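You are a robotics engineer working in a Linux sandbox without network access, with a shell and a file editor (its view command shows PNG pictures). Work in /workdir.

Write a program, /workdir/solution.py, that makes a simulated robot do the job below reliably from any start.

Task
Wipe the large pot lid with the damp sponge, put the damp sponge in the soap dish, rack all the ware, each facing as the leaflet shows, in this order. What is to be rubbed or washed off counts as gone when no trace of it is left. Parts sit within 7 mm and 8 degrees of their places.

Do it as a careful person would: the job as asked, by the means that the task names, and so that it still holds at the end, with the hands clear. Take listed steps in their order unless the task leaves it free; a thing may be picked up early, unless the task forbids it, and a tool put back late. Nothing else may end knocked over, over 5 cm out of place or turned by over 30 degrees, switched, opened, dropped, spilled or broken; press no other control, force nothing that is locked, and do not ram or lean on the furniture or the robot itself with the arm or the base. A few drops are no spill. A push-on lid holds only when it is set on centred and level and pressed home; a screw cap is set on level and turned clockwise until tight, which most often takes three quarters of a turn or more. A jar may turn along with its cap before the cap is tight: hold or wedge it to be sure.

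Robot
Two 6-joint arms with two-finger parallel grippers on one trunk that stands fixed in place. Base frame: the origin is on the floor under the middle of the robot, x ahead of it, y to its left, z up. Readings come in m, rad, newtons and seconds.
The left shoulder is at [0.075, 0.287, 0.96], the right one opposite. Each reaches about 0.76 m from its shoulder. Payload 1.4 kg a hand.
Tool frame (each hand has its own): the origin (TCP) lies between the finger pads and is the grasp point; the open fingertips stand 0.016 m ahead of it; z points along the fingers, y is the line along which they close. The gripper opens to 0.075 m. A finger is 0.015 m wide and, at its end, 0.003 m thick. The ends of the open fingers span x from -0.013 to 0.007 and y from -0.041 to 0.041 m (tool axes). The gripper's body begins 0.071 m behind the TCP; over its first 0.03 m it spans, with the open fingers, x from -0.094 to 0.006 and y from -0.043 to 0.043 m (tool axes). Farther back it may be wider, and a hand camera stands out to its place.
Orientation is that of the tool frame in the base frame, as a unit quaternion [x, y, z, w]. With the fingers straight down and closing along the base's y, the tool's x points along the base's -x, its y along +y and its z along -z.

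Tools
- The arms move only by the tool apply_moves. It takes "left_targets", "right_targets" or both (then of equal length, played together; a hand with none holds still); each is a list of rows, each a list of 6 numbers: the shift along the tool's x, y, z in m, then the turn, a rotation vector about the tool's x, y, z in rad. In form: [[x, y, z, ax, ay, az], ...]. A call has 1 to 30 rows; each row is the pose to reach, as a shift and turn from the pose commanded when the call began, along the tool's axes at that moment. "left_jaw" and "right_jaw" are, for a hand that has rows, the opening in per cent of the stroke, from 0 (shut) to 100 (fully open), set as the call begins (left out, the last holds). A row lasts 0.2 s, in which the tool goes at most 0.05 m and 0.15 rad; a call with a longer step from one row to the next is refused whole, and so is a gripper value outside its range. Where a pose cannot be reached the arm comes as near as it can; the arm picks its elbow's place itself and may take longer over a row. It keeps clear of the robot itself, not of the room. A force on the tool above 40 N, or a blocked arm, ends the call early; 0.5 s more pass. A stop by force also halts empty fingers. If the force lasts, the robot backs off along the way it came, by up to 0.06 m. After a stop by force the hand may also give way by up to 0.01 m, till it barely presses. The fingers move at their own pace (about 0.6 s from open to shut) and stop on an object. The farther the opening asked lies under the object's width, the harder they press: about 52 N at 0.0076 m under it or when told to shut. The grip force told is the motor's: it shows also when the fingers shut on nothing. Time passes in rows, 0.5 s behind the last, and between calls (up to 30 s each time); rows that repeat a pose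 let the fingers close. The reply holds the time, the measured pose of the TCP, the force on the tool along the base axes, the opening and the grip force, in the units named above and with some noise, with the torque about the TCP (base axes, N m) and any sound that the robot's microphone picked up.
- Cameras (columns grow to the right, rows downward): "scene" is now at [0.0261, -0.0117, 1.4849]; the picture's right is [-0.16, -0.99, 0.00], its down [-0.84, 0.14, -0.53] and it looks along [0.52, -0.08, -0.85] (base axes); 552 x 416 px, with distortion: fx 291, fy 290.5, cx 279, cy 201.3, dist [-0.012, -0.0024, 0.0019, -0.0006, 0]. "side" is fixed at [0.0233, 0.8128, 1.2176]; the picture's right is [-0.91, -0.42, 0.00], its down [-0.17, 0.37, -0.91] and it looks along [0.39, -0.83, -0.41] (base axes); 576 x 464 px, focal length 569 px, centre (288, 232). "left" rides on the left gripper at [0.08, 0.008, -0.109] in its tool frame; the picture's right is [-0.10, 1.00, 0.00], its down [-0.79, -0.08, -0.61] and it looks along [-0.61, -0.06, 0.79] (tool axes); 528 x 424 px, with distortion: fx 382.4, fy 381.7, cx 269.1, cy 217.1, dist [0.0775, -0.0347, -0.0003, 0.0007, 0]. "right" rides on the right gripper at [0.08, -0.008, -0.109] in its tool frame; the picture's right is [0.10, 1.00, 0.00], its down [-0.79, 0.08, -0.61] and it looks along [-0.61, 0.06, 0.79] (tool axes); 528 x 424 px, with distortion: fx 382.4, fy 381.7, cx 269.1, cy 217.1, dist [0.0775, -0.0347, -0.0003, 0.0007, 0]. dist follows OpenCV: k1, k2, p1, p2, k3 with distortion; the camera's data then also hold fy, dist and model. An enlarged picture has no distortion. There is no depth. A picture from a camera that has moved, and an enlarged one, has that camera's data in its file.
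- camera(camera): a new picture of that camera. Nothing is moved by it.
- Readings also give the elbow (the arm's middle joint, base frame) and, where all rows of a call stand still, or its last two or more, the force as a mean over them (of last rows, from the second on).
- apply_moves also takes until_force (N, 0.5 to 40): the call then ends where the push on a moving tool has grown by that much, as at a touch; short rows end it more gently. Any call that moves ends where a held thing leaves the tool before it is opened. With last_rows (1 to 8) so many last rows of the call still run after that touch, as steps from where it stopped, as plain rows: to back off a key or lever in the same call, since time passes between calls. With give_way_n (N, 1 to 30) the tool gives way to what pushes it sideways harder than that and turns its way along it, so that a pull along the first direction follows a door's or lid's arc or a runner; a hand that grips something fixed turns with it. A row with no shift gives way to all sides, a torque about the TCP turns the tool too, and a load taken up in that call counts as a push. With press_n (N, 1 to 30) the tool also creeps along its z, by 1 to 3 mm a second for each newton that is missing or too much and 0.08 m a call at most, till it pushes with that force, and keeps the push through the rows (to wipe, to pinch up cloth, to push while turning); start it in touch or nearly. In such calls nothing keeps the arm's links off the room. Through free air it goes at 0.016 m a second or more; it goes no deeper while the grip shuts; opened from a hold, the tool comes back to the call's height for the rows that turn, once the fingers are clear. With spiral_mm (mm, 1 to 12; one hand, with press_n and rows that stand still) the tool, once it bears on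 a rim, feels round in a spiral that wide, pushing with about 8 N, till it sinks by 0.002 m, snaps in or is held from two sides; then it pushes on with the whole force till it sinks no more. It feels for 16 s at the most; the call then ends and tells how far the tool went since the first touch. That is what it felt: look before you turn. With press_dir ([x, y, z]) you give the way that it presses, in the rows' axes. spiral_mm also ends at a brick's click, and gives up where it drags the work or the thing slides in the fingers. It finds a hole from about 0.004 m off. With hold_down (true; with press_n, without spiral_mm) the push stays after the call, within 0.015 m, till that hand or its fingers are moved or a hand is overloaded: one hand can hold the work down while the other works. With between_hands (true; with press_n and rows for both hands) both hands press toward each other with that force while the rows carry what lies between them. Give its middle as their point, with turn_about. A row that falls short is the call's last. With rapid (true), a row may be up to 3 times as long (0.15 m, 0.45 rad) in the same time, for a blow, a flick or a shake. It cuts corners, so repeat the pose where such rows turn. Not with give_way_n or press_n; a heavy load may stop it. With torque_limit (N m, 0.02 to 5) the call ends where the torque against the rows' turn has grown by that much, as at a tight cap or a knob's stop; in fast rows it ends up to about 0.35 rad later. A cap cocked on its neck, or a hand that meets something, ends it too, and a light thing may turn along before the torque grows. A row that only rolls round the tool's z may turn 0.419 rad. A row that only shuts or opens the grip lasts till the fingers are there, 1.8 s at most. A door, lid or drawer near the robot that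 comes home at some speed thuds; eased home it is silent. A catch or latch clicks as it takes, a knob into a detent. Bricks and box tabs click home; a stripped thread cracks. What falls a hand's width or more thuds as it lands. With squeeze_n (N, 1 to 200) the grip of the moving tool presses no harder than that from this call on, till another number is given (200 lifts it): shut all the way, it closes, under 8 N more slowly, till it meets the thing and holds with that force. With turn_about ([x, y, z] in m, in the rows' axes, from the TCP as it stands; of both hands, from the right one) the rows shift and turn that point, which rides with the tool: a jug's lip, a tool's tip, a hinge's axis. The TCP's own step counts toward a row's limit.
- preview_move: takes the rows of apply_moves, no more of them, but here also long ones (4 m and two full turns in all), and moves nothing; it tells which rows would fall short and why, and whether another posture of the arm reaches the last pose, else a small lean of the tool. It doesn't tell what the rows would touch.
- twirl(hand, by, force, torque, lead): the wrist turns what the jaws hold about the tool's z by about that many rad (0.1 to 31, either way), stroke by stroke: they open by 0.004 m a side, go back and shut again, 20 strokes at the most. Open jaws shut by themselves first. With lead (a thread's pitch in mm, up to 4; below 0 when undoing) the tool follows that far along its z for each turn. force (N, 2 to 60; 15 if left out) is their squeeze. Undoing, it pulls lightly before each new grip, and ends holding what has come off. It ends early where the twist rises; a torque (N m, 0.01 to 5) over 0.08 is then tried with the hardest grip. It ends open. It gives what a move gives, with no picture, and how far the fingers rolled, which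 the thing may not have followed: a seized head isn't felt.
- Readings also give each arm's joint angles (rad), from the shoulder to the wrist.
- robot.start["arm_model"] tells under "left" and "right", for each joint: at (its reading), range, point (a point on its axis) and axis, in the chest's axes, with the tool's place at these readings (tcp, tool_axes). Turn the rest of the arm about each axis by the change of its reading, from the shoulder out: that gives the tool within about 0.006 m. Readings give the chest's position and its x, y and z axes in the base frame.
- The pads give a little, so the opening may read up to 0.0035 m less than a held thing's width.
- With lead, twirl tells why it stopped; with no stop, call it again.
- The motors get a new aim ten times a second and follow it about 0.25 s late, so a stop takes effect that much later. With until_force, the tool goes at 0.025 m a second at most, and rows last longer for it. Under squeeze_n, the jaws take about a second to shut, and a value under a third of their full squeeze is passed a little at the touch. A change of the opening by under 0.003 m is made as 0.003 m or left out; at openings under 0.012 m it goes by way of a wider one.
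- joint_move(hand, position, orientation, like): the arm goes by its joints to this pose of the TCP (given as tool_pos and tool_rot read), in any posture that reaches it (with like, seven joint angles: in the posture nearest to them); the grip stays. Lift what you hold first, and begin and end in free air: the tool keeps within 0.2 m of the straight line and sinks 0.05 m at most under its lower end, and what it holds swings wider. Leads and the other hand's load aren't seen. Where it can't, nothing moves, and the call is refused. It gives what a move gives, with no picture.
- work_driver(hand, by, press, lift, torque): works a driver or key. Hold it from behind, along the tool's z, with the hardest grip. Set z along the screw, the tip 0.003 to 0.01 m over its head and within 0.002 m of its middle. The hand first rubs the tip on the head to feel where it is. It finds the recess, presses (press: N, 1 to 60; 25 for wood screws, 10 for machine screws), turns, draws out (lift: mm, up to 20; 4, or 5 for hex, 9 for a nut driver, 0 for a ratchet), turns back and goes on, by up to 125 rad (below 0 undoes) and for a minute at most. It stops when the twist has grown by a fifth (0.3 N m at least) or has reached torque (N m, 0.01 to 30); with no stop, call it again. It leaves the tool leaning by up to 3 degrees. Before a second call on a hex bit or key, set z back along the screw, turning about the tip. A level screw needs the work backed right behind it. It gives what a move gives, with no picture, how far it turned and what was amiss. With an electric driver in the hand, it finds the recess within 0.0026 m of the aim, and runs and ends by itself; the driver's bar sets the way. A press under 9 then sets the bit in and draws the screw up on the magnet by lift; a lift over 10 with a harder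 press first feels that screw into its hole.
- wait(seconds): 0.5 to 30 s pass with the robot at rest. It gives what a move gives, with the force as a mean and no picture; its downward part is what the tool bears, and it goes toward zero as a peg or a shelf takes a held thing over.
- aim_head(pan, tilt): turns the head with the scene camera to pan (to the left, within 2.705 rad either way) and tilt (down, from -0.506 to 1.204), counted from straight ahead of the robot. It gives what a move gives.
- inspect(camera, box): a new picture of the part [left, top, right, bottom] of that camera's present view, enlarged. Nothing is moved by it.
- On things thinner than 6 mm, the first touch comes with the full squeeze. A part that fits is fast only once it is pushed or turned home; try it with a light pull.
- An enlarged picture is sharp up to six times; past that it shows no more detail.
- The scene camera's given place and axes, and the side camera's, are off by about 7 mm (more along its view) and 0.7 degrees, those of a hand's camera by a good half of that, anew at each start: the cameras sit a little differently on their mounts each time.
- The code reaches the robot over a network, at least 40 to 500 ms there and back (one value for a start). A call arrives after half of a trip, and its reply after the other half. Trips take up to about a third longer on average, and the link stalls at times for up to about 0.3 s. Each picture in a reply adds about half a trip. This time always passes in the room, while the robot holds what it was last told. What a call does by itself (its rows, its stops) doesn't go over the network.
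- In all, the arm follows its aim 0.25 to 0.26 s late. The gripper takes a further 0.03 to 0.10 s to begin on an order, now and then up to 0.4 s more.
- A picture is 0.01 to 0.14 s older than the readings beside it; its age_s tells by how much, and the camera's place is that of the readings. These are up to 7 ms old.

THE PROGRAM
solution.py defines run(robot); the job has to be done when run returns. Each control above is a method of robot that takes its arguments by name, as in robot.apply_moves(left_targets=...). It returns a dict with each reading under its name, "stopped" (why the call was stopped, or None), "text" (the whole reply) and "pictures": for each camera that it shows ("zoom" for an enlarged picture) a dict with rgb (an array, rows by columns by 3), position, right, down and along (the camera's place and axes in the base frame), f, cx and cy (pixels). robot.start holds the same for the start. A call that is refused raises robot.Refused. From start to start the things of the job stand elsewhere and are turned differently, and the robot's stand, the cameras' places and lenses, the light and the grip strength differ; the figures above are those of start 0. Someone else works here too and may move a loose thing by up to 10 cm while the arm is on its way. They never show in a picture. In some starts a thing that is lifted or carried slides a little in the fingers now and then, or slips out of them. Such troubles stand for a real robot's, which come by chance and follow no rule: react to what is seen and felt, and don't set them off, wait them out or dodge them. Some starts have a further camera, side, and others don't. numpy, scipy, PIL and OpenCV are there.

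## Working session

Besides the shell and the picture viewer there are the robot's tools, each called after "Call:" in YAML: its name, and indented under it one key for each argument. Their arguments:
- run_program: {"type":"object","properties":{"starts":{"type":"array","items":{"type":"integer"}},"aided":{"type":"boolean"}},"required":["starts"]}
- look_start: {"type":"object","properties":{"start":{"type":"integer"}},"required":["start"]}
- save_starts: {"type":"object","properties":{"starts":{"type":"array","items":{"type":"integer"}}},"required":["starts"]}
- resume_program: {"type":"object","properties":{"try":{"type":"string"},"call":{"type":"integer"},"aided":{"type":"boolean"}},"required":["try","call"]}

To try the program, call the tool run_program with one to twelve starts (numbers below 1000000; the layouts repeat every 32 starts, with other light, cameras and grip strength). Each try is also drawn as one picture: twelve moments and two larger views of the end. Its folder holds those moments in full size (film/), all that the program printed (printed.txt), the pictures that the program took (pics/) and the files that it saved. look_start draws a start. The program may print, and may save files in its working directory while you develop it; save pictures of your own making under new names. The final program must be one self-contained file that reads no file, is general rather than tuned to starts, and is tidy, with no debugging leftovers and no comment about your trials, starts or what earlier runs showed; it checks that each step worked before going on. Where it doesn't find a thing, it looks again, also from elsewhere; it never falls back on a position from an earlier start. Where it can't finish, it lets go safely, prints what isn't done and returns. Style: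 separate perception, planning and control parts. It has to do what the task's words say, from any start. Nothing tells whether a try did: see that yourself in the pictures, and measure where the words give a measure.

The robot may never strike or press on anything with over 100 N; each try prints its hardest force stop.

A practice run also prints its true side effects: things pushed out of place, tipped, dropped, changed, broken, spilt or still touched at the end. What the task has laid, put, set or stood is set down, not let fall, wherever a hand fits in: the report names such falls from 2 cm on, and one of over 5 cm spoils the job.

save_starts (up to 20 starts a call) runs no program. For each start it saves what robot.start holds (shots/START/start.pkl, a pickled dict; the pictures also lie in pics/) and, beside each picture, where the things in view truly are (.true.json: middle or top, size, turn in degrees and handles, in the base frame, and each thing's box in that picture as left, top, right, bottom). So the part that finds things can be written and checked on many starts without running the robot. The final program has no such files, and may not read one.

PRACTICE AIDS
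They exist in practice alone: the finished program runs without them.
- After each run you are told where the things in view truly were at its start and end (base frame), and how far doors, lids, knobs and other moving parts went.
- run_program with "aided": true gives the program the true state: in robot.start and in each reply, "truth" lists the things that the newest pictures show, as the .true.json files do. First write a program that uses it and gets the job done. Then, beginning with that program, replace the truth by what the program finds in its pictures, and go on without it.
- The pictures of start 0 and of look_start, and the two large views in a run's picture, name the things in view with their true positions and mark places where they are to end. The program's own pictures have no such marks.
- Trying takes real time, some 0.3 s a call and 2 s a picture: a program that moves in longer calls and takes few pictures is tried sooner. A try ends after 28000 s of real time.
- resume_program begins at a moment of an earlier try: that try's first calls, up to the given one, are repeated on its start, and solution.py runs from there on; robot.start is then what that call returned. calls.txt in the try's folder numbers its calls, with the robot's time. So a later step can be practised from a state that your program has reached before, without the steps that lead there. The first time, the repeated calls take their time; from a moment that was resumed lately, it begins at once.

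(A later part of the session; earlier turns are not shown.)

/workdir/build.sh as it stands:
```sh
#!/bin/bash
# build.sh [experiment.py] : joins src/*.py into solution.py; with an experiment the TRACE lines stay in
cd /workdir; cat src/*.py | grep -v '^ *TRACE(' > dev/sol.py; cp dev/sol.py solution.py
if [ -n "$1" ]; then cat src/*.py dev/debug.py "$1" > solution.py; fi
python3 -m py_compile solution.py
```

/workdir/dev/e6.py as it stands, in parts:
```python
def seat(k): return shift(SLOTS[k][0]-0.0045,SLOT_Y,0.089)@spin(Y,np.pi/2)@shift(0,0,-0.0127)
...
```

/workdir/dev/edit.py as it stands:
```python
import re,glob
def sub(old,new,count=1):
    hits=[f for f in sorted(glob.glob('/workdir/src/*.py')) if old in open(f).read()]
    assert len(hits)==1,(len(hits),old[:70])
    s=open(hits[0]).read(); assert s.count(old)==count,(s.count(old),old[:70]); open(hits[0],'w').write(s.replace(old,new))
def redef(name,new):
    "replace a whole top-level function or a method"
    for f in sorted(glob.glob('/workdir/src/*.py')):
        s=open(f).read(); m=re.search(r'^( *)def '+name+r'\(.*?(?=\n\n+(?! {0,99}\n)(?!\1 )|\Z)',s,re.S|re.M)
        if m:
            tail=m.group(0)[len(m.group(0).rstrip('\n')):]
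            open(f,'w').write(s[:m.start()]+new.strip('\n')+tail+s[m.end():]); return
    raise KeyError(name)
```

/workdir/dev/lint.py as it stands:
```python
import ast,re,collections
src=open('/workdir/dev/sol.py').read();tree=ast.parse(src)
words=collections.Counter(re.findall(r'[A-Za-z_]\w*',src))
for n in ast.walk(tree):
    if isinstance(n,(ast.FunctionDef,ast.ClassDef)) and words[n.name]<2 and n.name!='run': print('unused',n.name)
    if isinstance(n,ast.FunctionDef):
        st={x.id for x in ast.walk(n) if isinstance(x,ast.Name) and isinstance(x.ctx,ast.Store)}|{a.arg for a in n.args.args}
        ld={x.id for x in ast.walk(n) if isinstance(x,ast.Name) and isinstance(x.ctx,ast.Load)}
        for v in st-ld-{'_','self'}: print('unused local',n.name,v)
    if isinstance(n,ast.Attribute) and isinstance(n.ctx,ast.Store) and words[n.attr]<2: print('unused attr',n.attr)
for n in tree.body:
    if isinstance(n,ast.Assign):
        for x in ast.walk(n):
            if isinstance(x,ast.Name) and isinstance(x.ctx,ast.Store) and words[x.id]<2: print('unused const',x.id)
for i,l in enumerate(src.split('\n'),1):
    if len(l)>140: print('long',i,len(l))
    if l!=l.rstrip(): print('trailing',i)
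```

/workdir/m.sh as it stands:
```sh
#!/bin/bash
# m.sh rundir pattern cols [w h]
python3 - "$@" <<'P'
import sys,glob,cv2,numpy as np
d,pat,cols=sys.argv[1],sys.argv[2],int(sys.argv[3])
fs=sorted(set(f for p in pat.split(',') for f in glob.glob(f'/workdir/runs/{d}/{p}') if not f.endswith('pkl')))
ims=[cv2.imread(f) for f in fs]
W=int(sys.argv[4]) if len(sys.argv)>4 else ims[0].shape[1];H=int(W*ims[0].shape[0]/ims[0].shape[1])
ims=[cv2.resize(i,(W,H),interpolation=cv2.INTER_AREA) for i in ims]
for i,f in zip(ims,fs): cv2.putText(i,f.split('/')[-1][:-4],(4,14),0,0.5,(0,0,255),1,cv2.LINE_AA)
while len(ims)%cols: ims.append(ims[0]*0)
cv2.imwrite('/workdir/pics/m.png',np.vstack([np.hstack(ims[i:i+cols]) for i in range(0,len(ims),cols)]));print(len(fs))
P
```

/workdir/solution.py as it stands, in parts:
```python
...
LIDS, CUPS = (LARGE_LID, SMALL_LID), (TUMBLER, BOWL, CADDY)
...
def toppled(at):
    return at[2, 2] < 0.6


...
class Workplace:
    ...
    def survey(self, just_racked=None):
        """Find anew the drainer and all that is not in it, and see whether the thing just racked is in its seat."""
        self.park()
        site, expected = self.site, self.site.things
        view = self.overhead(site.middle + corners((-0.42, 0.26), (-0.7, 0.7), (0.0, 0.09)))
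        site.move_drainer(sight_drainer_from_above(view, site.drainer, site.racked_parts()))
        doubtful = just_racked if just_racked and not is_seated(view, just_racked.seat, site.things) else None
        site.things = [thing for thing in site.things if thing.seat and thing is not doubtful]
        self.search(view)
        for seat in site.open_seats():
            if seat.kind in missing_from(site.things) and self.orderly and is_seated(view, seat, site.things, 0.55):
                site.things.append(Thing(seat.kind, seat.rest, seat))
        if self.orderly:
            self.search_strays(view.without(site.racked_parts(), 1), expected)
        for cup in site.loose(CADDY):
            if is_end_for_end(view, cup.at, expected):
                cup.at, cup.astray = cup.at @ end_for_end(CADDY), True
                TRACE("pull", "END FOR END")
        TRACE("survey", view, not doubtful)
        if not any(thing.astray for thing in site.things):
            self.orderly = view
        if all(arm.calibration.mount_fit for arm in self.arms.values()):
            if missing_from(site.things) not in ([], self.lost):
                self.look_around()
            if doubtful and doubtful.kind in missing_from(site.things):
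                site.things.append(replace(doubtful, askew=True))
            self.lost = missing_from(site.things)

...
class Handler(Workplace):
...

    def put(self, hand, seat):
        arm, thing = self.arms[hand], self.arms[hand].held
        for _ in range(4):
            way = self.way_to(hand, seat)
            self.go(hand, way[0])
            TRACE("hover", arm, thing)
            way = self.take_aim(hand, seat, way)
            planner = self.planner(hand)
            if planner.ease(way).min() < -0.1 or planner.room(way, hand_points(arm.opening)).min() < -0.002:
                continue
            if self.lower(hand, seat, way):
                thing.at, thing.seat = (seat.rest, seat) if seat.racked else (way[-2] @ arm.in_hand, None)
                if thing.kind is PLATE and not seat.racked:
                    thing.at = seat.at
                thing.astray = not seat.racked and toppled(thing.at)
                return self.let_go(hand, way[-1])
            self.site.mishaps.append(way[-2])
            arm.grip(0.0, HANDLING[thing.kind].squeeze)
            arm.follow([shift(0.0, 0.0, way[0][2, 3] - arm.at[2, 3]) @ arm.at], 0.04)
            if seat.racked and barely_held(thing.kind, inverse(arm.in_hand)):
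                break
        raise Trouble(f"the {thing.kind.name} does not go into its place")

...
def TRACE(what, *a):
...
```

```bash
cd /workdir && for r in runs/059_*; do echo $r; grep -hE "FLIPPED|SEEN|TROUBLE|END FOR|NOT SEATED|CRASH|MOVE|STRAY" $r/log.txt | cut -c1-95; done; ./m.sh '059_start*' 'd*_end.jpg' 2 800
```

```text
runs/059_start174
MOVE right cutlery cup [ 459.1 -651.    90. ] to [ 285.8 -669.1   27.5] merit 2.63 lean 120 t 1
MOVE right cutlery cup [ 285.8 -669.1   27.5] to [ 308.4 -629.8    0. ] merit 3.00 lean 60 t 14
FLIPPED cutlery cup [ 308.4 -629.8    0. ]
PULL END FOR END t 181 c121 w222 p21
SEEN True [   0.   -0. -100.]
MOVE right cutlery cup [ 303.7 -626.1   90. ] to [308.4 124.9  27.5] merit 3.00 lean 120 t 181 
  STRAY cutlery cup 0.84  [312.4 124.2  27. ] [ -0.8 100.    1.6] t 237 c163 w309 p32
SEEN True [ -0.8 100.    1.6]
MOVE left cutlery cup [312.4 124.2  27. ] to [308.4 140.2   0. ] merit 3.00 lean 60 t 237 c163 
SEEN False [ -0.   0. 100.]
MOVE right cutlery cup [310.1 139.9  -0. ] to [ 701.8 -216.    15.3] merit 2.61 lean 50 t 287 c
MOVE right tumbler [ 355.6 -372.5   84. ] to [309.    9.9  29.2] merit 2.83 lean 135 t 339 c247
MOVE left tumbler [309.    9.9  29.2] to [309.   70.2   0. ] merit 2.78 lean 40 t 386 c274 w522
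FLIPPED tumbler [309.   70.2   0. ]
  STRAY tumbler 0.70 plain 0.51 [298.5  57.7  83.7] [  -1.7   -1.3 -100. ] t 438 c317 w594 p52
SEEN True [  -1.7   -1.3 -100. ]
MOVE left tumbler [298.5  57.7  83.7] to [309.   90.4  29.2] merit 2.87 lean 150 t 438 c317 w59
  STRAY tumbler 0.78  [306.8  97.8  29.3] [  0.1 -99.8  -6.4] t 488 c356 w667 p64
SEEN True [  0.1 -99.8  -6.4]
MOVE right tumbler [306.8  97.8  29.3] to [309.   70.2   0. ] merit 2.12 lean 50 t 488 c356 w66
SEEN False [ -0.   0. 100.]
MOVE right tumbler [310.2  70.2  -0. ] to [ 617.1 -130.6   15.3] merit 2.72 lean 40 t 541 c399 
MOVE right bowl [ 372.9 -504.2   34.3] to [ 324.7 -589.8   32.5] merit 2.67 lean 120 t 587 c436
MOVE right bowl [ 324.7 -589.8   32.5] to [ 311.6 -559.8    0. ] merit 2.73 lean 40 t 626 c456 
FLIPPED bowl [ 311.6 -559.8    0. ]
SEEN False [  0.  -0. 100.]
MOVE right bowl [ 316.7 -553.     0. ] to [ 525.  -122.1   15.3] merit 2.68 lean 20 t 665 c495 
TROUBLE there is no way to the place of the bowl t 716 c536 w980 p84 <lambda>>rack_one>carry>pu
  STRAY bowl 0.52  [ 519.  -159.3   69.8] [ 64.7 -75.6 -10. ] t 735 c561 w1017 p90
SEEN True [ 64.7 -75.6 -10. ]
MOVE right bowl [ 519.  -159.3   69.8] to [ 364.7 -629.8   32.5] merit 2.61 lean 105 t 735 c561
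TROUBLE the bowl is not where it was t 754 c564 w1035 p95 <lambda>>rack_one>carry>take>grasp>lo
  STRAY bowl 0.53  [ 523.  -162.2   65.5] [-58.8  80.5   7.6] t 767 c588 w1059 p100
SEEN True [-58.8  80.5   7.6]
MOVE right bowl [ 523.  -162.2   65.5] to [ 311.6 -349.8    0. ] merit 2.57 lean 30 t 767 c588 
TROUBLE the bowl is not where it was t 785 c596 w1074 p102 <lambda>>rack_one>carry>take>grasp>l
  STRAY bowl 0.49  [ 520.5 -155.5   70.2] [  6.8  33.1 -94.1] t 796 c618 w1097 p107
SEEN True [  6.8  33.1 -94.1]
MOVE right bowl [ 520.5 -155.5   70.2] to [ 323.  -583.2   32.5] merit 2.29 lean 135 t 796 c618
  STRAY bowl 0.69  [ 324.5 -586.6   32.7] [-85.6 -50.8  -9.1] t 849 c663 w1173 p117
SEEN True [-85.6 -50.8  -9.1]
MOVE right bowl [ 324.5 -586.6   32.7] to [ 311.6 -559.8    0. ] merit 2.86 lean 70 t 849 c663 
SEEN False [ -0.   0. 100.]
MOVE right bowl [ 306.  -560.7    0. ] to [ 525.  -122.    15.3] merit 2.45 lean 20 t 897 c706 
runs/059_start177
MOVE right cutlery cup [ 435.1 -575.8   90. ] to [ 346.3 -486.7   27.5] merit 2.43 lean 120 t 1
MOVE right cutlery cup [ 346.3 -486.7   27.5] to [ 323.6 -565.9    0. ] merit 2.96 lean 70 t 17
FLIPPED cutlery cup [ 323.6 -565.9    0. ]
PULL END FOR END t 223 c108 w263 p21
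SEEN True [   0.   -0. -100.]
MOVE right cutlery cup [ 326.2 -565.4   90. ] to [ 301.  -605.1   27.5] merit 2.99 lean 120 t 2
  STRAY cutlery cup 0.91  [ 300.8 -604.7   26.6] [50.9 86.1  1.2] t 276 c140 w336 p30
SEEN True [50.9 86.1  1.2]
MOVE right cutlery cup [ 300.8 -604.7   26.6] to [ 323.6 -565.9    0. ] merit 3.00 lean 60 t 27
SEEN False [  0.   0. 100.]
MOVE right cutlery cup [ 319.6 -560.7   -0. ] to [ 710.6 -145.8   15.3] merit 2.61 lean 50 t 33
MOVE right tumbler [ 366.1 -327.8   84. ] to [ 364.2 -606.1   29.2] merit 2.09 lean 120 t 392 c
TROUBLE there is no way to the place of the tumbler t 434 c227 w533 p42 <lambda>>carry>put>way_
  STRAY tumbler 0.84  [ 363.1 -521.6   28.5] [ -3.  -99.9  -2.7] t 452 c244 w568 p49
MOVE right tumbler [ 361.5 -602.1  109.5] to [ 464.2 -565.9    0. ] merit 2.86 lean 30 t 452 c2
TROUBLE the tumbler is not where it was t 467 c246 w578 p49 <lambda>>carry>take>grasp>look_clos
  STRAY tumbler 0.84  [ 362.8 -521.4   28.7] [ -2.6 -99.9  -2.6] t 480 c261 w603 p55
MOVE right tumbler [ 361.5 -602.1  109.5] to [ 464.2 -565.9    0. ] merit 2.56 lean 30 t 480 c2
TROUBLE the tumbler is not where it was t 496 c263 w612 p56 <lambda>>carry>take>grasp>look_clos
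  STRAY tumbler 0.84  [ 362.8 -521.4   28.7] [ -2.6 -99.9  -2.6] t 508 c278 w637 p62
FLIPPED tumbler [ 361.5 -602.1  109.5]
  STRAY tumbler 0.84  [ 362.8 -521.4   28.7] [ -2.6 -99.9  -2.6] t 508 c286 w655 p68
SEEN True [ -2.6 -99.9  -2.6]
MOVE right tumbler [ 362.8 -521.4   28.7] to [ 394.2 -565.9    0. ] merit 1.76 lean 70 t 508 c2
TROUBLE the fingers do not get round the tumbler t 546 c297 w675 p70 <lambda>>rack_one>carry>ta
  STRAY tumbler 0.84  [ 362.8 -521.4   28.7] [ -2.6 -99.9  -2.6] t 556 c313 w698 p76
SEEN True [ -2.6 -99.9  -2.6]
MOVE right tumbler [ 362.8 -521.4   28.7] to [ 399.1 -505.8   29.2] merit 2.37 lean 90 t 556 c3
  STRAY tumbler 0.68  [ 400.6 -501.3   29. ] [-86.1 -50.7  -4.4] t 616 c350 w772 p85
SEEN True [-86.1 -50.7  -4.4]
MOVE right tumbler [ 400.6 -501.3   29. ] to [ 394.2 -565.9    0. ] merit 2.94 lean 70 t 616 c3
SEEN False [ -0.   0. 100.]
MOVE right tumbler [ 387.6 -561.9   -0. ] to [620.  -66.8  15.3] merit 2.72 lean 40 t 678 c388 
MOVE right bowl [ 477.  -457.6   34.3] to [ 378.2 -559.3   32.5] merit 2.29 lean 135 t 741 c427
MOVE right bowl [ 378.2 -559.3   32.5] to [ 396.8 -565.9    0. ] merit 2.92 lean 70 t 793 c454 
TROUBLE the bowl is not where it was t 802 c457 w984 p99 <lambda>>carry>take>grasp>look_closely
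  STRAY bowl 0.74 plain 0.54 [ 424.  -536.3   34.1] [  -1.1    0.3 -100. ] t 815 c472 w1007 p10
MOVE right bowl [ 378.2 -559.3   32.5] to [ 326.8 -565.9    0. ] merit 2.69 lean 60 t 815 c472 
TROUBLE the bowl is not where it was t 829 c474 w1017 p105 <lambda>>carry>take>grasp>look_close
  STRAY bowl 0.74 plain 0.53 [ 424.  -536.3   34.1] [  -1.2    0.2 -100. ] t 841 c489 w1039 p11
FLIPPED bowl [ 378.2 -559.3   32.5]
  STRAY bowl 0.74 plain 0.52 [ 424.  -536.3   34.1] [  -1.1    0.3 -100. ] t 841 c497 w1056 p11
SEEN True [  -1.1    0.3 -100. ]
MOVE right bowl [ 424.  -536.3   34.1] to [ 493.4 -554.5   32.5] merit 2.52 lean 135 t 841 c497
  STRAY bowl 0.56  [ 495.2 -543.2   32.6] [-47.  -87.8  -9. ] t 906 c527 w1125 p126
SEEN True [-47.  -87.8  -9. ]
MOVE right bowl [ 495.2 -543.2   32.6] to [ 396.8 -565.9    0. ] merit 2.47 lean 70 t 906 c527 
SEEN False [ -0.  -0. 100.]
MOVE right bowl [ 393.1 -562.9    0. ] to [527.5 -64.8  15.3] merit 2.68 lean 20 t 962 c560 w11
TROUBLE the bowl is not in the fingers t 988 c572 w1211 p131 <lambda>>rack_one>carry>take>check
  STRAY bowl 0.78 plain 0.77 [ 424.4 -557.6   -0.6] [ -0.9   1.2 100. ] t 1000 c588 w1233 p135
SEEN False [  0.   0. 100.]
MOVE right bowl [ 491.4 -348.5    0. ] to [527.5 -64.8  15.3] merit 2.68 lean 20 t 1000 c588 w1
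runs/059_start49
MOVE right cutlery cup [ 434.8 -575.1   90. ] to [297.7 318.1  27.5] merit 2.61 lean 150 t 123 
MOVE left cutlery cup [297.7 318.1  27.5] to [320.4 417.3   0. ] merit 2.34 lean 70 t 172 c71 w
FLIPPED cutlery cup [320.4 417.3  -0. ]
PULL END FOR END t 223 c100 w260 p21
SEEN True [   0.    0. -100.]
MOVE left cutlery cup [316.7 410.6  90. ] to [439.6 454.7  27.5] merit 2.04 lean 120 t 223 c100
  STRAY cutlery cup 0.90  [436.5 452.   28.2] [-85.3  52.2  -0.5] t 282 c135 w342 p31
SEEN True [-85.3  52.2  -0.5]
MOVE left cutlery cup [436.5 452.   28.2] to [460.4 417.3   0. ] merit 3.00 lean 50 t 282 c135 
SEEN False [ -0.   0. 100.]
MOVE left cutlery cup [462.2 417.3  -0. ] to [320.4 197.3   0. ] merit 2.94 lean 10 t 336 c167 
SEEN False [ -0.  -0. 100.]
MOVE right cutlery cup [320.4 198.6  -0. ] to [ 707.6 -142.5   15.3] merit 2.61 lean 50 t 384 c
MOVE right tumbler [ 363.4 -325.1   84. ] to [ 361.  -562.9   29.2] merit 2.52 lean 120 t 448 c
MOVE right tumbler [ 361.  -562.9   29.2] to [ 391.  -562.7    0. ] merit 3.00 lean 50 t 505 c2
FLIPPED tumbler [ 391.  -562.7    0. ]
  STRAY bowl 0.79 plain 0.79 [ 358.8 -389.1   -0.5] [  0.6   1.  100. ] t 552 c297 w689 p57
  STRAY tumbler 0.77  [ 383.1 -565.3   84.1] [ -2.3   2.8 -99.9] t 552 c297 w692 p60
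SEEN True [ -2.3   2.8 -99.9]
MOVE right tumbler [ 383.1 -565.3   84.1] to [ 435.8 -542.6   29.2] merit 2.88 lean 105 t 552 c
  STRAY tumbler 0.70  [ 435.  -542.1   29.1] [-86.1 -50.7  -4.2] t 617 c332 w773 p69
SEEN True [-86.1 -50.7  -4.2]
MOVE right tumbler [ 435.  -542.1   29.1] to [ 461.  -562.7    0. ] merit 3.00 lean 50 t 617 c3
SEEN False [ -0.   0. 100.]
MOVE right tumbler [ 461.7 -559.5   -0. ] to [616.8 -63.6  15.3] merit 2.72 lean 40 t 674 c366 
MOVE right bowl [ 474.8 -454.6   34.3] to [ 334.9 -556.1   32.5] merit 2.60 lean 135 t 732 c402
MOVE right bowl [ 334.9 -556.1   32.5] to [ 323.5 -562.7    0. ] merit 2.92 lean 70 t 784 c430 
TROUBLE the bowl is not where it was t 793 c433 w967 p83 <lambda>>carry>take>grasp>look_closely
  STRAY bowl 0.72 plain 0.49 [ 382.2 -522.9   34.3] [   0.7    0.5 -100. ] t 806 c448 w989 p88
MOVE right bowl [ 334.9 -556.1   32.5] to [ 463.5 -562.7    0. ] merit 2.67 lean 50 t 806 c448 
TROUBLE the bowl is not where it was t 820 c450 w997 p89 <lambda>>carry>take>grasp>look_closely
  STRAY bowl 0.73 plain 0.50 [ 382.1 -522.7   34.3] [   0.8   -0.  -100. ] t 832 c465 w1019 p94
FLIPPED bowl [ 334.9 -556.1   32.5]
  STRAY bowl 0.74 plain 0.51 [ 382.1 -522.8   34.2] [   0.9   -0.1 -100. ] t 832 c473 w1033 p10
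SEEN True [   0.9   -0.1 -100. ]
MOVE right bowl [ 382.1 -522.8   34.2] to [ 374.9 -516.1   32.5] merit 2.74 lean 120 t 832 c473
  STRAY bowl 0.67  [ 377.9 -514.7   32.5] [-87.8 -47.1  -8.1] t 900 c507 w1107 p109
SEEN True [-87.8 -47.1  -8.1]
MOVE right bowl [ 377.9 -514.7   32.5] to [ 393.5 -492.7    0. ] merit 2.78 lean 60 t 900 c507 
SEEN False [ -0.  -0. 100.]
MOVE right bowl [ 391.6 -493.1   -0. ] to [524.3 -61.8  15.3] merit 2.68 lean 20 t 957 c541 w11
3
```

View /workdir/pics/m.png

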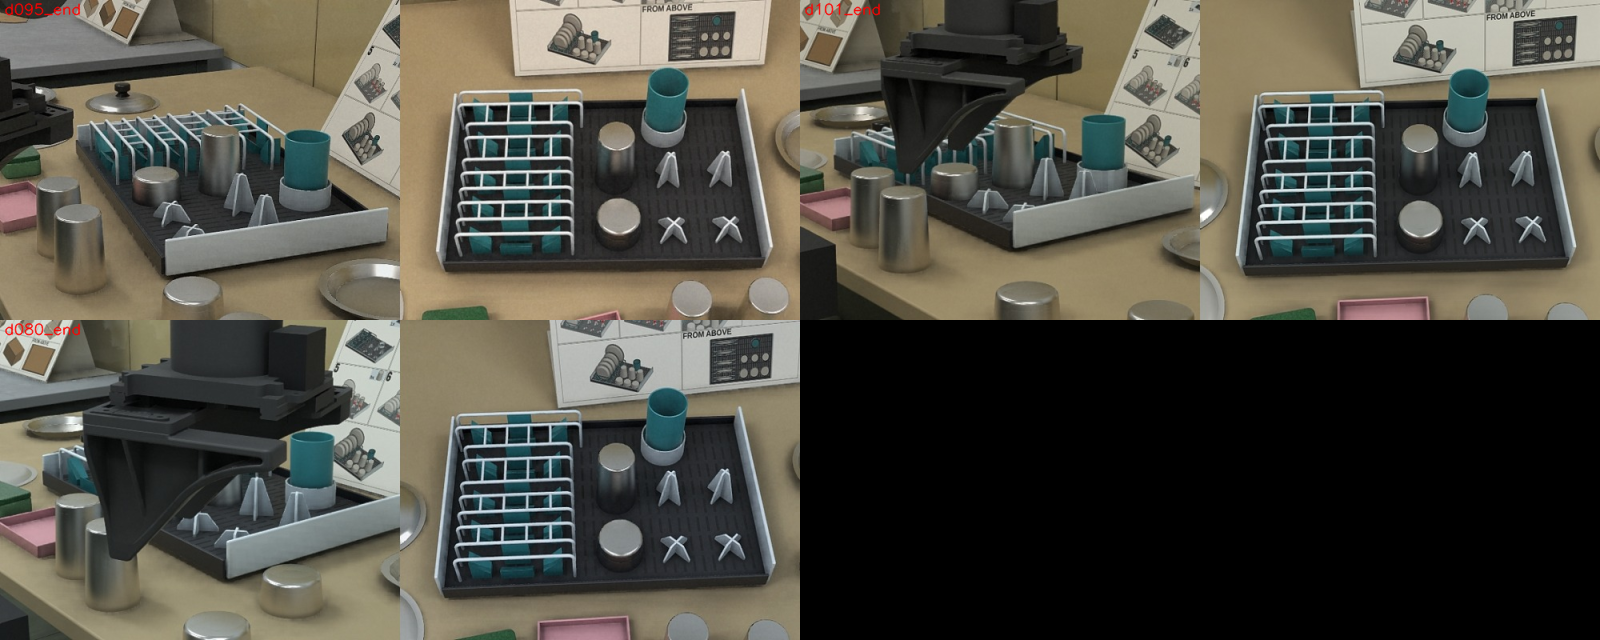

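```bash
cd /workdir/dev && cat > e.py <<'E'
from edit import *
sub("thing.astray = not seat.racked and toppled(thing.at)","thing.astray = not seat.racked and (toppled(thing.at) or thing.astray and thing.kind in CUPS)")
sub('''    def put(self, hand, seat):
''','''    def put(self, hand, seat):
        """Set the held thing on a seat.  A cup that was astray counts as such until a survey has seen it the right way up."""
''')
sub('''                TRACE("pull", "END FOR END")
''','')
E
python3 e.py && cd .. && ./build.sh && python3 dev/lint.py; grep -c TRACE solution.py; cp solution.py dev/clean_060.py; cp -r src dev/src_060; diff dev/clean_055.py solution.py | grep '^>' | cut -c1-150; awk '{ if (length>140) print FILENAME": "FNR }' solution.py
```

```text
0
> def end_for_end(cup):
>     return shift(0.0, 0.0, cup.height) @ spin(Y, np.pi)
> 
> 
> def teal_edges_only(view):
>     """The same picture with the grain left only on and beside what is more teal than the rest."""
>     tealness, view = cv2.GaussianBlur(np.log(view.smooth + 5), (0, 0), 2.0) @ [-1.0, 0.5, 0.5], copy(view)
>     teal = cv2.dilate((tealness > np.percentile(tealness, 60) + 0.2).astype(np.uint8), np.ones((13, 13)))
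>     view.grain = view.grain * teal[..., None]
>     return view
> 
> 
> def best_fit(views, edges, expected, guesses, shifts, spread, least=0.35, favour=0.22):
>     scores = np.array([edge_scores(views, edges, at, shifts) for at in guesses]) + favour * np.exp(-0.5 * (off / 0.008) ** 2)
>     """The pose of a held thing in the tool frame, or None.  The views' poses are given in that frame; the hand's own is first.
> 
>     Of the cutlery cup little more than the rim tells how far it has slid, so the edges behind it are left out.
>     """
>     edges, reach, pinch, give, favour = thing_edges(kind, False), 0.02 if kind in CUPS else 0.014, PADS, 1.0, 0.22
>     if kind is CADDY:
>         views, favour = [teal_edges_only(view) for view in views], 0.06
>         reach, pinch, give = 0.004, PINCH, 0.03
>                       key=lambda at: edge_scores(views[:1], edges, at, np.outer(np.linspace(-0.001, 0.001, 9), Y)).max())
>     steps, spread = np.arange(-reach, reach + 1e-4, 0.001), (0.004, 0.001 * give, 0.004, 0.02 * give, 0.02, 0.01 * give)
>     return best_fit(views, edges, in_hand, guesses, corners(steps, (0.0,), steps), spread, favour=favour)
>             stances = np.concatenate([stances, [end_for_end(kind)], on_side(kind, degrees(0, 350, 10))])
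> def is_end_for_end(view, at, earlier):
>     """Whether the cutlery cup, whose two ends have much the same outline, is truly the other way round than in this pose.
> 
>     Seen from above, its bottom is bright and even, and its inside is not.  Seen from the side, it points as it did earlier.
>     """
>     if abs(at[2, 2]) < 0.9:
>         side_on = abs(np.cos(angle_between(at[:3, 2], view.at[:3, 3] - carried(at, [CADDY.height / 2 * Z])[0]))) < 0.27
>         return side_on and any(old.kind is CADDY and old.at[:3, 2] @ at[:3, 2] < -0.7 for old in earlier)
>     spots = np.vstack([np.zeros(3)] + [circle(r, CADDY.height, 12) for r in (0.006, 0.012, 0.018)])
>     pixels = view.project(carried(at @ end_for_end(CADDY) if toppled(at) else at, spots))[0]
>     wall, *top = np.log(view.sample(cv2.blur(view.smooth, (3, 3)), pixels)[:, 1:].mean(1) + 1)
>     return (np.std(top) < 0.05 and np.mean(top) > wall + 0.05) != toppled(at)
> 
> 
> def slant(at):
>     """How far from level the fingers close on a cup that lies at this pose, as a sine."""
>     return np.abs(at[..., 2, 1])
> 
> 
> def barely_held(kind, hold):
>     """Whether a cup has slid so far that the fingers have only its upper end."""
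>     return kind in CUPS and (hold @ PADS)[2, 3] > kind.height - 0.008
> 
> 
>         handling, spins = RIGHTING[thing.kind], spins[slant(places[0] @ spins) < 0.55]
>                 turned_to = places[:, None] @ turns
>                 scores = both(merits(planner, ways_to_take(turned_to @ grasp), handling.jaw), seating) - cost - slant(turned_to)
>         for cup in site.loose(CADDY):
>             if is_end_for_end(view, cup.at, expected):
>                 cup.at, cup.astray = cup.at @ end_for_end(CADDY), True
>     def still_holds(self, hand):
>         arm = self.arms[hand]
>         if arm.held and arm.opening <= HANDLING[arm.held.kind].widths[0]:
>             arm.held = None
>         return arm.held is not None
> 
>         """Set the held thing on a seat.  A cup that was astray counts as such until a survey has seen it the right way up."""
>                 thing.astray = not seat.racked and (toppled(thing.at) or thing.astray and thing.kind in CUPS)
>             if seat.racked and barely_held(thing.kind, inverse(arm.in_hand)):
>                 break
>             if self.still_holds(hand):
>             if not self.still_holds(hand):
>         tries = {(kind, astray): 8 if astray else 4 + 3 * kind.count for kind in WARE for astray in (False, True)}
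```

Call:
run_program:
  starts: [184,185,186,187,188,189,191,198,204,207,209,215]

```text
start 184: the program ran to its end; ended at 1241 s after 890 calls; force stops 0; side effects: none; picture: runs/060_start184/film.png
truly, at the start (base frame, m): 
truly, at the end (base frame, m): damp sponge middle [0.373, 0.072, 0.76]; large pot lid middle [0.7, 0.115, 0.841], turned -103.0 degrees; soap dish top [0.378, 0.072, 0.744], turned 0.0 degrees; dish drainer middle [0.608, -0.007, 0.773], turned -89.0 degrees; small pot lid middle [0.64, 0.114, 0.826], turned 72.0 degrees; steel snack plate middle [0.588, 0.113, 0.828], turned 96.0 degrees; steel snack plate middle [0.538, 0.112, 0.828], turned -85.0 degrees; steel snack plate middle [0.49, 0.111, 0.828], turned -80.0 degrees; steel tea tumbler middle [0.612, -0.105, 0.799], turned 10.0 degrees; steel tea tumbler middle [0.608, -0.032, 0.799], turned 144.0 degrees; steel tea tumbler middle [0.614, -0.184, 0.799], turned 143.0 degrees; steel chutney bowl middle [0.519, -0.185, 0.774], turned 88.0 degrees; steel chutney bowl middle [0.52, -0.107, 0.774], turned 74.0 degrees; steel chutney bowl middle [0.517, -0.032, 0.774], turned -165.0 degrees; cutlery cup middle [0.702, -0.103, 0.801], turned 22.0 degrees
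The job is done.

start 185: the program ran to its end; ended at 1630 s after 1387 calls; force stops 0; side effects: none; picture: runs/060_start185/film.png
truly, at the start (base frame, m): 
truly, at the end (base frame, m): damp sponge middle [0.387, 0.0, 0.76]; large pot lid middle [0.694, 0.07, 0.841], turned -76.0 degrees; soap dish top [0.387, -0.003, 0.744], turned -88.0 degrees; dish drainer middle [0.6, -0.05, 0.773], turned -90.0 degrees; small pot lid middle [0.635, 0.07, 0.826], turned 95.0 degrees; steel snack plate middle [0.583, 0.07, 0.827], turned 99.0 degrees; steel snack plate middle [0.483, 0.07, 0.828], turned 96.0 degrees; steel snack plate middle [0.534, 0.07, 0.828], turned -74.0 degrees; steel tea tumbler middle [0.603, -0.07, 0.799], turned 95.0 degrees; steel tea tumbler middle [0.6, -0.149, 0.799], turned -175.0 degrees; steel tea tumbler middle [0.602, -0.225, 0.799], turned 110.0 degrees; steel chutney bowl middle [0.51, -0.071, 0.774], turned -143.0 degrees; steel chutney bowl middle [0.51, -0.147, 0.774], turned 57.0 degrees; steel chutney bowl middle [0.51, -0.224, 0.774], turned 115.0 degrees; cutlery cup middle [0.692, -0.148, 0.801], turned -159.0 degrees
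Trouble: the large lid is not in the fingers.
Trouble: the tumbler does not go into its place.
Trouble: the right hand cannot get there.
Trouble: the fingers do not get round the plate.
Trouble: the right hand cannot get there.
Trouble: the fingers do not get round the plate.
The job is done.

start 186: the program ran to its end; ended at 1218 s after 922 calls; force stops 0; side effects: none; picture: runs/060_start186/film.png
truly, at the start (base frame, m): 
truly, at the end (base frame, m): damp sponge middle [0.37, -0.015, 0.76]; large pot lid middle [0.692, 0.059, 0.84], turned -82.0 degrees; soap dish top [0.371, -0.015, 0.744], turned -84.0 degrees; dish drainer middle [0.596, -0.059, 0.773], turned -91.0 degrees; small pot lid middle [0.633, 0.061, 0.826], turned -52.0 degrees; steel snack plate middle [0.581, 0.061, 0.828], turned -91.0 degrees; steel snack plate middle [0.531, 0.062, 0.828], turned 80.0 degrees; steel snack plate middle [0.481, 0.062, 0.828], turned 91.0 degrees; steel tea tumbler middle [0.598, -0.16, 0.799], turned 60.0 degrees; steel tea tumbler middle [0.595, -0.236, 0.799], turned 177.0 degrees; steel tea tumbler middle [0.598, -0.08, 0.799], turned 113.0 degrees; steel chutney bowl middle [0.504, -0.157, 0.774], turned -135.0 degrees; steel chutney bowl middle [0.508, -0.079, 0.774], turned 53.0 degrees; steel chutney bowl middle [0.504, -0.232, 0.774], turned 116.0 degrees; cutlery cup middle [0.686, -0.16, 0.801], turned -167.0 degrees
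Trouble: the left arm did not get to its goal, stopped in row 13 (left hand): the held thing left the tool.
Trouble: the bowl is not in the fingers.
The job is done.

start 187: the program ran to its end; ended at 243 s after 194 calls; force stops 0; side effects: none; picture: runs/060_start187/film.png
truly, at the start (base frame, m): 
truly, at the end (base frame, m): 
Trouble: there is no room for both hands at the lid.
Trouble: there is no room for both hands at the lid.
Trouble: there is no room for both hands at the lid.
Trouble: there is no room for both hands at the lid.
Trouble: there is no room for both hands at the lid.
Trouble: there is no room for both hands at the lid.
Trouble: there is no room for both hands at the lid.
Trouble: there is no room for both hands at the lid.
Not done: wiping the large lid; putting the sponge in the soap dish; racking a large lid; racking a small lid; racking a plate; racking a plate; racking a plate; racking a tumbler; racking a tumbler; racking a tumbler; racking a bowl; racking a bowl; racking a bowl; racking a cutlery cup.

start 188: the program ran to its end; ended at 1200 s after 927 calls; force stops 2, the hardest at 44 N; side effects: none; picture: runs/060_start188/film.png
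truly, at the start (base frame, m): 
truly, at the end (base frame, m): damp sponge middle [0.326, -0.079, 0.76]; large pot lid middle [0.655, -0.042, 0.84], turned 89.0 degrees; soap dish top [0.325, -0.083, 0.744], turned -89.0 degrees; dish drainer middle [0.557, -0.16, 0.773], turned -92.0 degrees; small pot lid middle [0.595, -0.041, 0.826], turned 16.0 degrees; steel snack plate middle [0.544, -0.039, 0.828], turned 90.0 degrees; steel snack plate middle [0.494, -0.038, 0.827], turned -84.0 degrees; steel snack plate middle [0.444, -0.036, 0.828], turned 76.0 degrees; steel tea tumbler middle [0.554, -0.333, 0.799], turned -59.0 degrees; steel tea tumbler middle [0.557, -0.258, 0.799], turned -34.0 degrees; steel tea tumbler middle [0.559, -0.181, 0.799], turned 101.0 degrees; steel chutney bowl middle [0.458, -0.333, 0.774], turned -68.0 degrees; steel chutney bowl middle [0.467, -0.178, 0.774], turned 40.0 degrees; steel chutney bowl middle [0.466, -0.255, 0.774], turned -111.0 degrees; cutlery cup middle [0.646, -0.26, 0.801], turned -95.0 degrees
Trouble: the fingers do not get round the plate.
The job is done.

start 189: the program ran to its end; ended at 1245 s after 938 calls; force stops 0; side effects: none; picture: runs/060_start189/film.png
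truly, at the start (base frame, m): 
truly, at the end (base frame, m): damp sponge middle [0.434, -0.017, 0.76]; large pot lid middle [0.748, 0.067, 0.841], turned -87.0 degrees; soap dish top [0.433, -0.016, 0.744], turned -94.0 degrees; dish drainer middle [0.652, -0.052, 0.773], turned -90.0 degrees; small pot lid middle [0.688, 0.067, 0.826], turned 79.0 degrees; steel snack plate middle [0.636, 0.068, 0.828], turned 86.0 degrees; steel snack plate middle [0.536, 0.069, 0.827], turned -75.0 degrees; steel snack plate middle [0.586, 0.068, 0.828], turned 91.0 degrees; steel tea tumbler middle [0.654, -0.072, 0.799], turned 124.0 degrees; steel tea tumbler middle [0.653, -0.15, 0.799], turned 156.0 degrees; steel tea tumbler middle [0.653, -0.228, 0.799], turned 146.0 degrees; steel chutney bowl middle [0.56, -0.225, 0.774], turned 111.0 degrees; steel chutney bowl middle [0.562, -0.071, 0.774], turned 56.0 degrees; steel chutney bowl middle [0.561, -0.147, 0.774], turned 110.0 degrees; cutlery cup middle [0.744, -0.152, 0.801], turned -89.0 degrees
The job is done.

start 191: the program ran to its end; ended at 1408 s after 999 calls; force stops 0; side effects: none; picture: runs/060_start191/film.png
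truly, at the start (base frame, m): 
truly, at the end (base frame, m): damp sponge middle [0.397, -0.021, 0.76]; large pot lid middle [0.738, 0.03, 0.84], turned 97.0 degrees; soap dish top [0.398, -0.021, 0.744], turned 166.0 degrees; dish drainer middle [0.639, -0.087, 0.773], turned -92.0 degrees; small pot lid middle [0.678, 0.032, 0.826], turned 93.0 degrees; steel snack plate middle [0.627, 0.034, 0.827], turned -78.0 degrees; steel snack plate middle [0.527, 0.037, 0.827], turned 80.0 degrees; steel snack plate middle [0.576, 0.036, 0.828], turned -70.0 degrees; steel tea tumbler middle [0.64, -0.106, 0.799], turned 107.0 degrees; steel tea tumbler middle [0.632, -0.262, 0.799], turned -111.0 degrees; steel tea tumbler middle [0.638, -0.184, 0.799], turned -141.0 degrees; steel chutney bowl middle [0.547, -0.18, 0.774], turned -147.0 degrees; steel chutney bowl middle [0.549, -0.103, 0.774], turned -159.0 degrees; steel chutney bowl middle [0.54, -0.257, 0.774], turned 120.0 degrees; cutlery cup middle [0.729, -0.189, 0.801], turned -11.0 degrees
Trouble: the left arm did not get to its goal, stopped in row 7 (left hand): the held thing left the tool.
Trouble: the right arm did not get to its goal, stopped in row 6 (right hand): the held thing left the tool.
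The job is done.

start 198: the program ran to its end; ended at 1174 s after 820 calls; force stops 0; side effects: none; picture: runs/060_start198/film.png
truly, at the start (base frame, m): 
truly, at the end (base frame, m): damp sponge middle [0.374, 0.108, 0.76]; large pot lid middle [0.723, 0.183, 0.841], turned -96.0 degrees; soap dish top [0.377, 0.107, 0.744], turned -75.0 degrees; dish drainer middle [0.649, 0.05, 0.773], turned -81.0 degrees; small pot lid middle [0.664, 0.174, 0.826], turned 89.0 degrees; steel snack plate middle [0.613, 0.165, 0.828], turned -55.0 degrees; steel snack plate middle [0.514, 0.149, 0.828], turned -82.0 degrees; steel snack plate middle [0.564, 0.158, 0.827], turned -118.0 degrees; steel tea tumbler middle [0.655, 0.027, 0.799], turned 172.0 degrees; steel tea tumbler middle [0.679, -0.124, 0.799], turned 46.0 degrees; steel tea tumbler middle [0.666, -0.048, 0.799], turned 50.0 degrees; steel chutney bowl middle [0.562, 0.015, 0.774], turned 50.0 degrees; steel chutney bowl middle [0.587, -0.137, 0.774], turned -130.0 degrees; steel chutney bowl middle [0.573, -0.062, 0.774], turned -124.0 degrees; cutlery cup middle [0.755, -0.033, 0.801], turned 101.0 degrees
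The job is done.

start 204: the program ran to its end; ended at 1986 s after 1213 calls; force stops 0; side effects: none; picture: runs/060_start204/film.png
truly, at the start (base frame, m): 
truly, at the end (base frame, m): damp sponge middle [0.413, 0.0, 0.76]; large pot lid middle [0.742, 0.118, 0.84], turned -85.0 degrees; soap dish top [0.415, -0.003, 0.744], turned -117.0 degrees; dish drainer middle [0.657, -0.009, 0.773], turned -86.0 degrees; small pot lid middle [0.682, 0.114, 0.826], turned 107.0 degrees; steel snack plate middle [0.631, 0.11, 0.827], turned -87.0 degrees; steel snack plate middle [0.581, 0.106, 0.828], turned 104.0 degrees; steel snack plate middle [0.532, 0.102, 0.828], turned 92.0 degrees; steel tea tumbler middle [0.664, -0.106, 0.799], turned 118.0 degrees; steel tea tumbler middle [0.673, -0.183, 0.799], turned -24.0 degrees; steel tea tumbler middle [0.66, -0.031, 0.799], turned 56.0 degrees; steel chutney bowl middle [0.579, -0.191, 0.774], turned -7.0 degrees; steel chutney bowl middle [0.57, -0.037, 0.774], turned 83.0 degrees; steel chutney bowl middle [0.574, -0.114, 0.774], turned -158.0 degrees; cutlery cup middle [0.757, -0.1, 0.801], turned -87.0 degrees
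Trouble: the right arm did not get to its goal, stopped in row 12 (right hand): the held thing left the tool.
Trouble: the bowl is not where it was.
Trouble: the fingers do not get round the bowl.
Trouble: the bowl is not where it was.
Trouble: the plate does not go into its place.
Trouble: the fingers do not get round the plate.
The job is done.

start 207: the program ran to its end; ended at 1446 s after 1092 calls; force stops 0; side effects: none; picture: runs/060_start207/film.png
truly, at the start (base frame, m): 
truly, at the end (base frame, m): damp sponge middle [0.399, 0.047, 0.76]; large pot lid middle [0.703, 0.117, 0.841], turned -101.0 degrees; soap dish top [0.4, 0.046, 0.744], turned -89.0 degrees; dish drainer middle [0.613, -0.006, 0.773], turned -88.0 degrees; small pot lid middle [0.643, 0.116, 0.826], turned 78.0 degrees; steel snack plate middle [0.591, 0.114, 0.827], turned 89.0 degrees; steel snack plate middle [0.541, 0.112, 0.828], turned -89.0 degrees; steel snack plate middle [0.491, 0.11, 0.827], turned 87.0 degrees; steel tea tumbler middle [0.616, -0.027, 0.799], turned 141.0 degrees; steel tea tumbler middle [0.621, -0.182, 0.799], turned 49.0 degrees; steel tea tumbler middle [0.619, -0.104, 0.799], turned 93.0 degrees; steel chutney bowl middle [0.527, -0.106, 0.774], turned -106.0 degrees; steel chutney bowl middle [0.528, -0.184, 0.774], turned -25.0 degrees; steel chutney bowl middle [0.523, -0.028, 0.774], turned -179.0 degrees; cutlery cup middle [0.709, -0.102, 0.801], turned -160.0 degrees
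Trouble: the large lid is not in the fingers.
Trouble: the left arm did not get to its goal, stopped in row 12 (left hand): the held thing left the tool.
Trouble: the tumbler is not in the fingers.
Trouble: the tumbler is not where it was.
The job is done.

start 209: the program ran to its end; ended at 1093 s after 883 calls; force stops 0; side effects: none; picture: runs/060_start209/film.png
truly, at the start (base frame, m): 
truly, at the end (base frame, m): damp sponge middle [0.394, -0.007, 0.76]; large pot lid middle [0.719, 0.071, 0.841], turned -88.0 degrees; soap dish top [0.393, -0.009, 0.744], turned -90.0 degrees; dish drainer middle [0.622, -0.047, 0.773], turned -91.0 degrees; small pot lid middle [0.659, 0.072, 0.826], turned 66.0 degrees; steel snack plate middle [0.608, 0.073, 0.828], turned -79.0 degrees; steel snack plate middle [0.558, 0.074, 0.828], turned 83.0 degrees; steel snack plate middle [0.508, 0.076, 0.827], turned 91.0 degrees; steel tea tumbler middle [0.622, -0.07, 0.799], turned 150.0 degrees; steel tea tumbler middle [0.621, -0.223, 0.799], turned 34.0 degrees; steel tea tumbler middle [0.621, -0.146, 0.799], turned -173.0 degrees; steel chutney bowl middle [0.529, -0.065, 0.774], turned 84.0 degrees; steel chutney bowl middle [0.53, -0.141, 0.774], turned 69.0 degrees; steel chutney bowl middle [0.529, -0.219, 0.774], turned 151.0 degrees; cutlery cup middle [0.712, -0.148, 0.801], turned 19.0 degrees
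Trouble: the small lid is not in the fingers.
The job is done.

start 215: the program ran to its end; ended at 1600 s after 1201 calls; force stops 0; side effects: none; picture: runs/060_start215/film.png
truly, at the start (base frame, m): 
truly, at the end (base frame, m): damp sponge middle [0.395, 0.007, 0.76]; large pot lid middle [0.736, 0.115, 0.841], turned 92.0 degrees; soap dish top [0.394, 0.008, 0.744], turned -2.0 degrees; dish drainer middle [0.635, 0.001, 0.773], turned -93.0 degrees; small pot lid middle [0.677, 0.119, 0.826], turned -89.0 degrees; steel snack plate middle [0.575, 0.125, 0.827], turned 78.0 degrees; steel snack plate middle [0.625, 0.122, 0.828], turned -75.0 degrees; steel snack plate middle [0.525, 0.128, 0.828], turned -103.0 degrees; steel tea tumbler middle [0.63, -0.021, 0.799], turned 126.0 degrees; steel tea tumbler middle [0.632, -0.096, 0.799], turned -44.0 degrees; steel tea tumbler middle [0.627, -0.174, 0.799], turned 9.0 degrees; steel chutney bowl middle [0.536, -0.169, 0.774], turned 153.0 degrees; steel chutney bowl middle [0.539, -0.093, 0.774], turned 85.0 degrees; steel chutney bowl middle [0.544, -0.014, 0.774], turned 163.0 degrees; cutlery cup middle [0.721, -0.103, 0.801], turned -84.0 degrees
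Trouble: the plate is not where it was.
Trouble: the fingers do not get round the plate.
Trouble: the right arm did not get to its goal, stopped in row 8 (right hand): the held thing left the tool.
Trouble: the plate does not go into its place.
Trouble: the right arm did not get to its goal, stopped in row 8 (right hand): the held thing left the tool.
The job is done.
```

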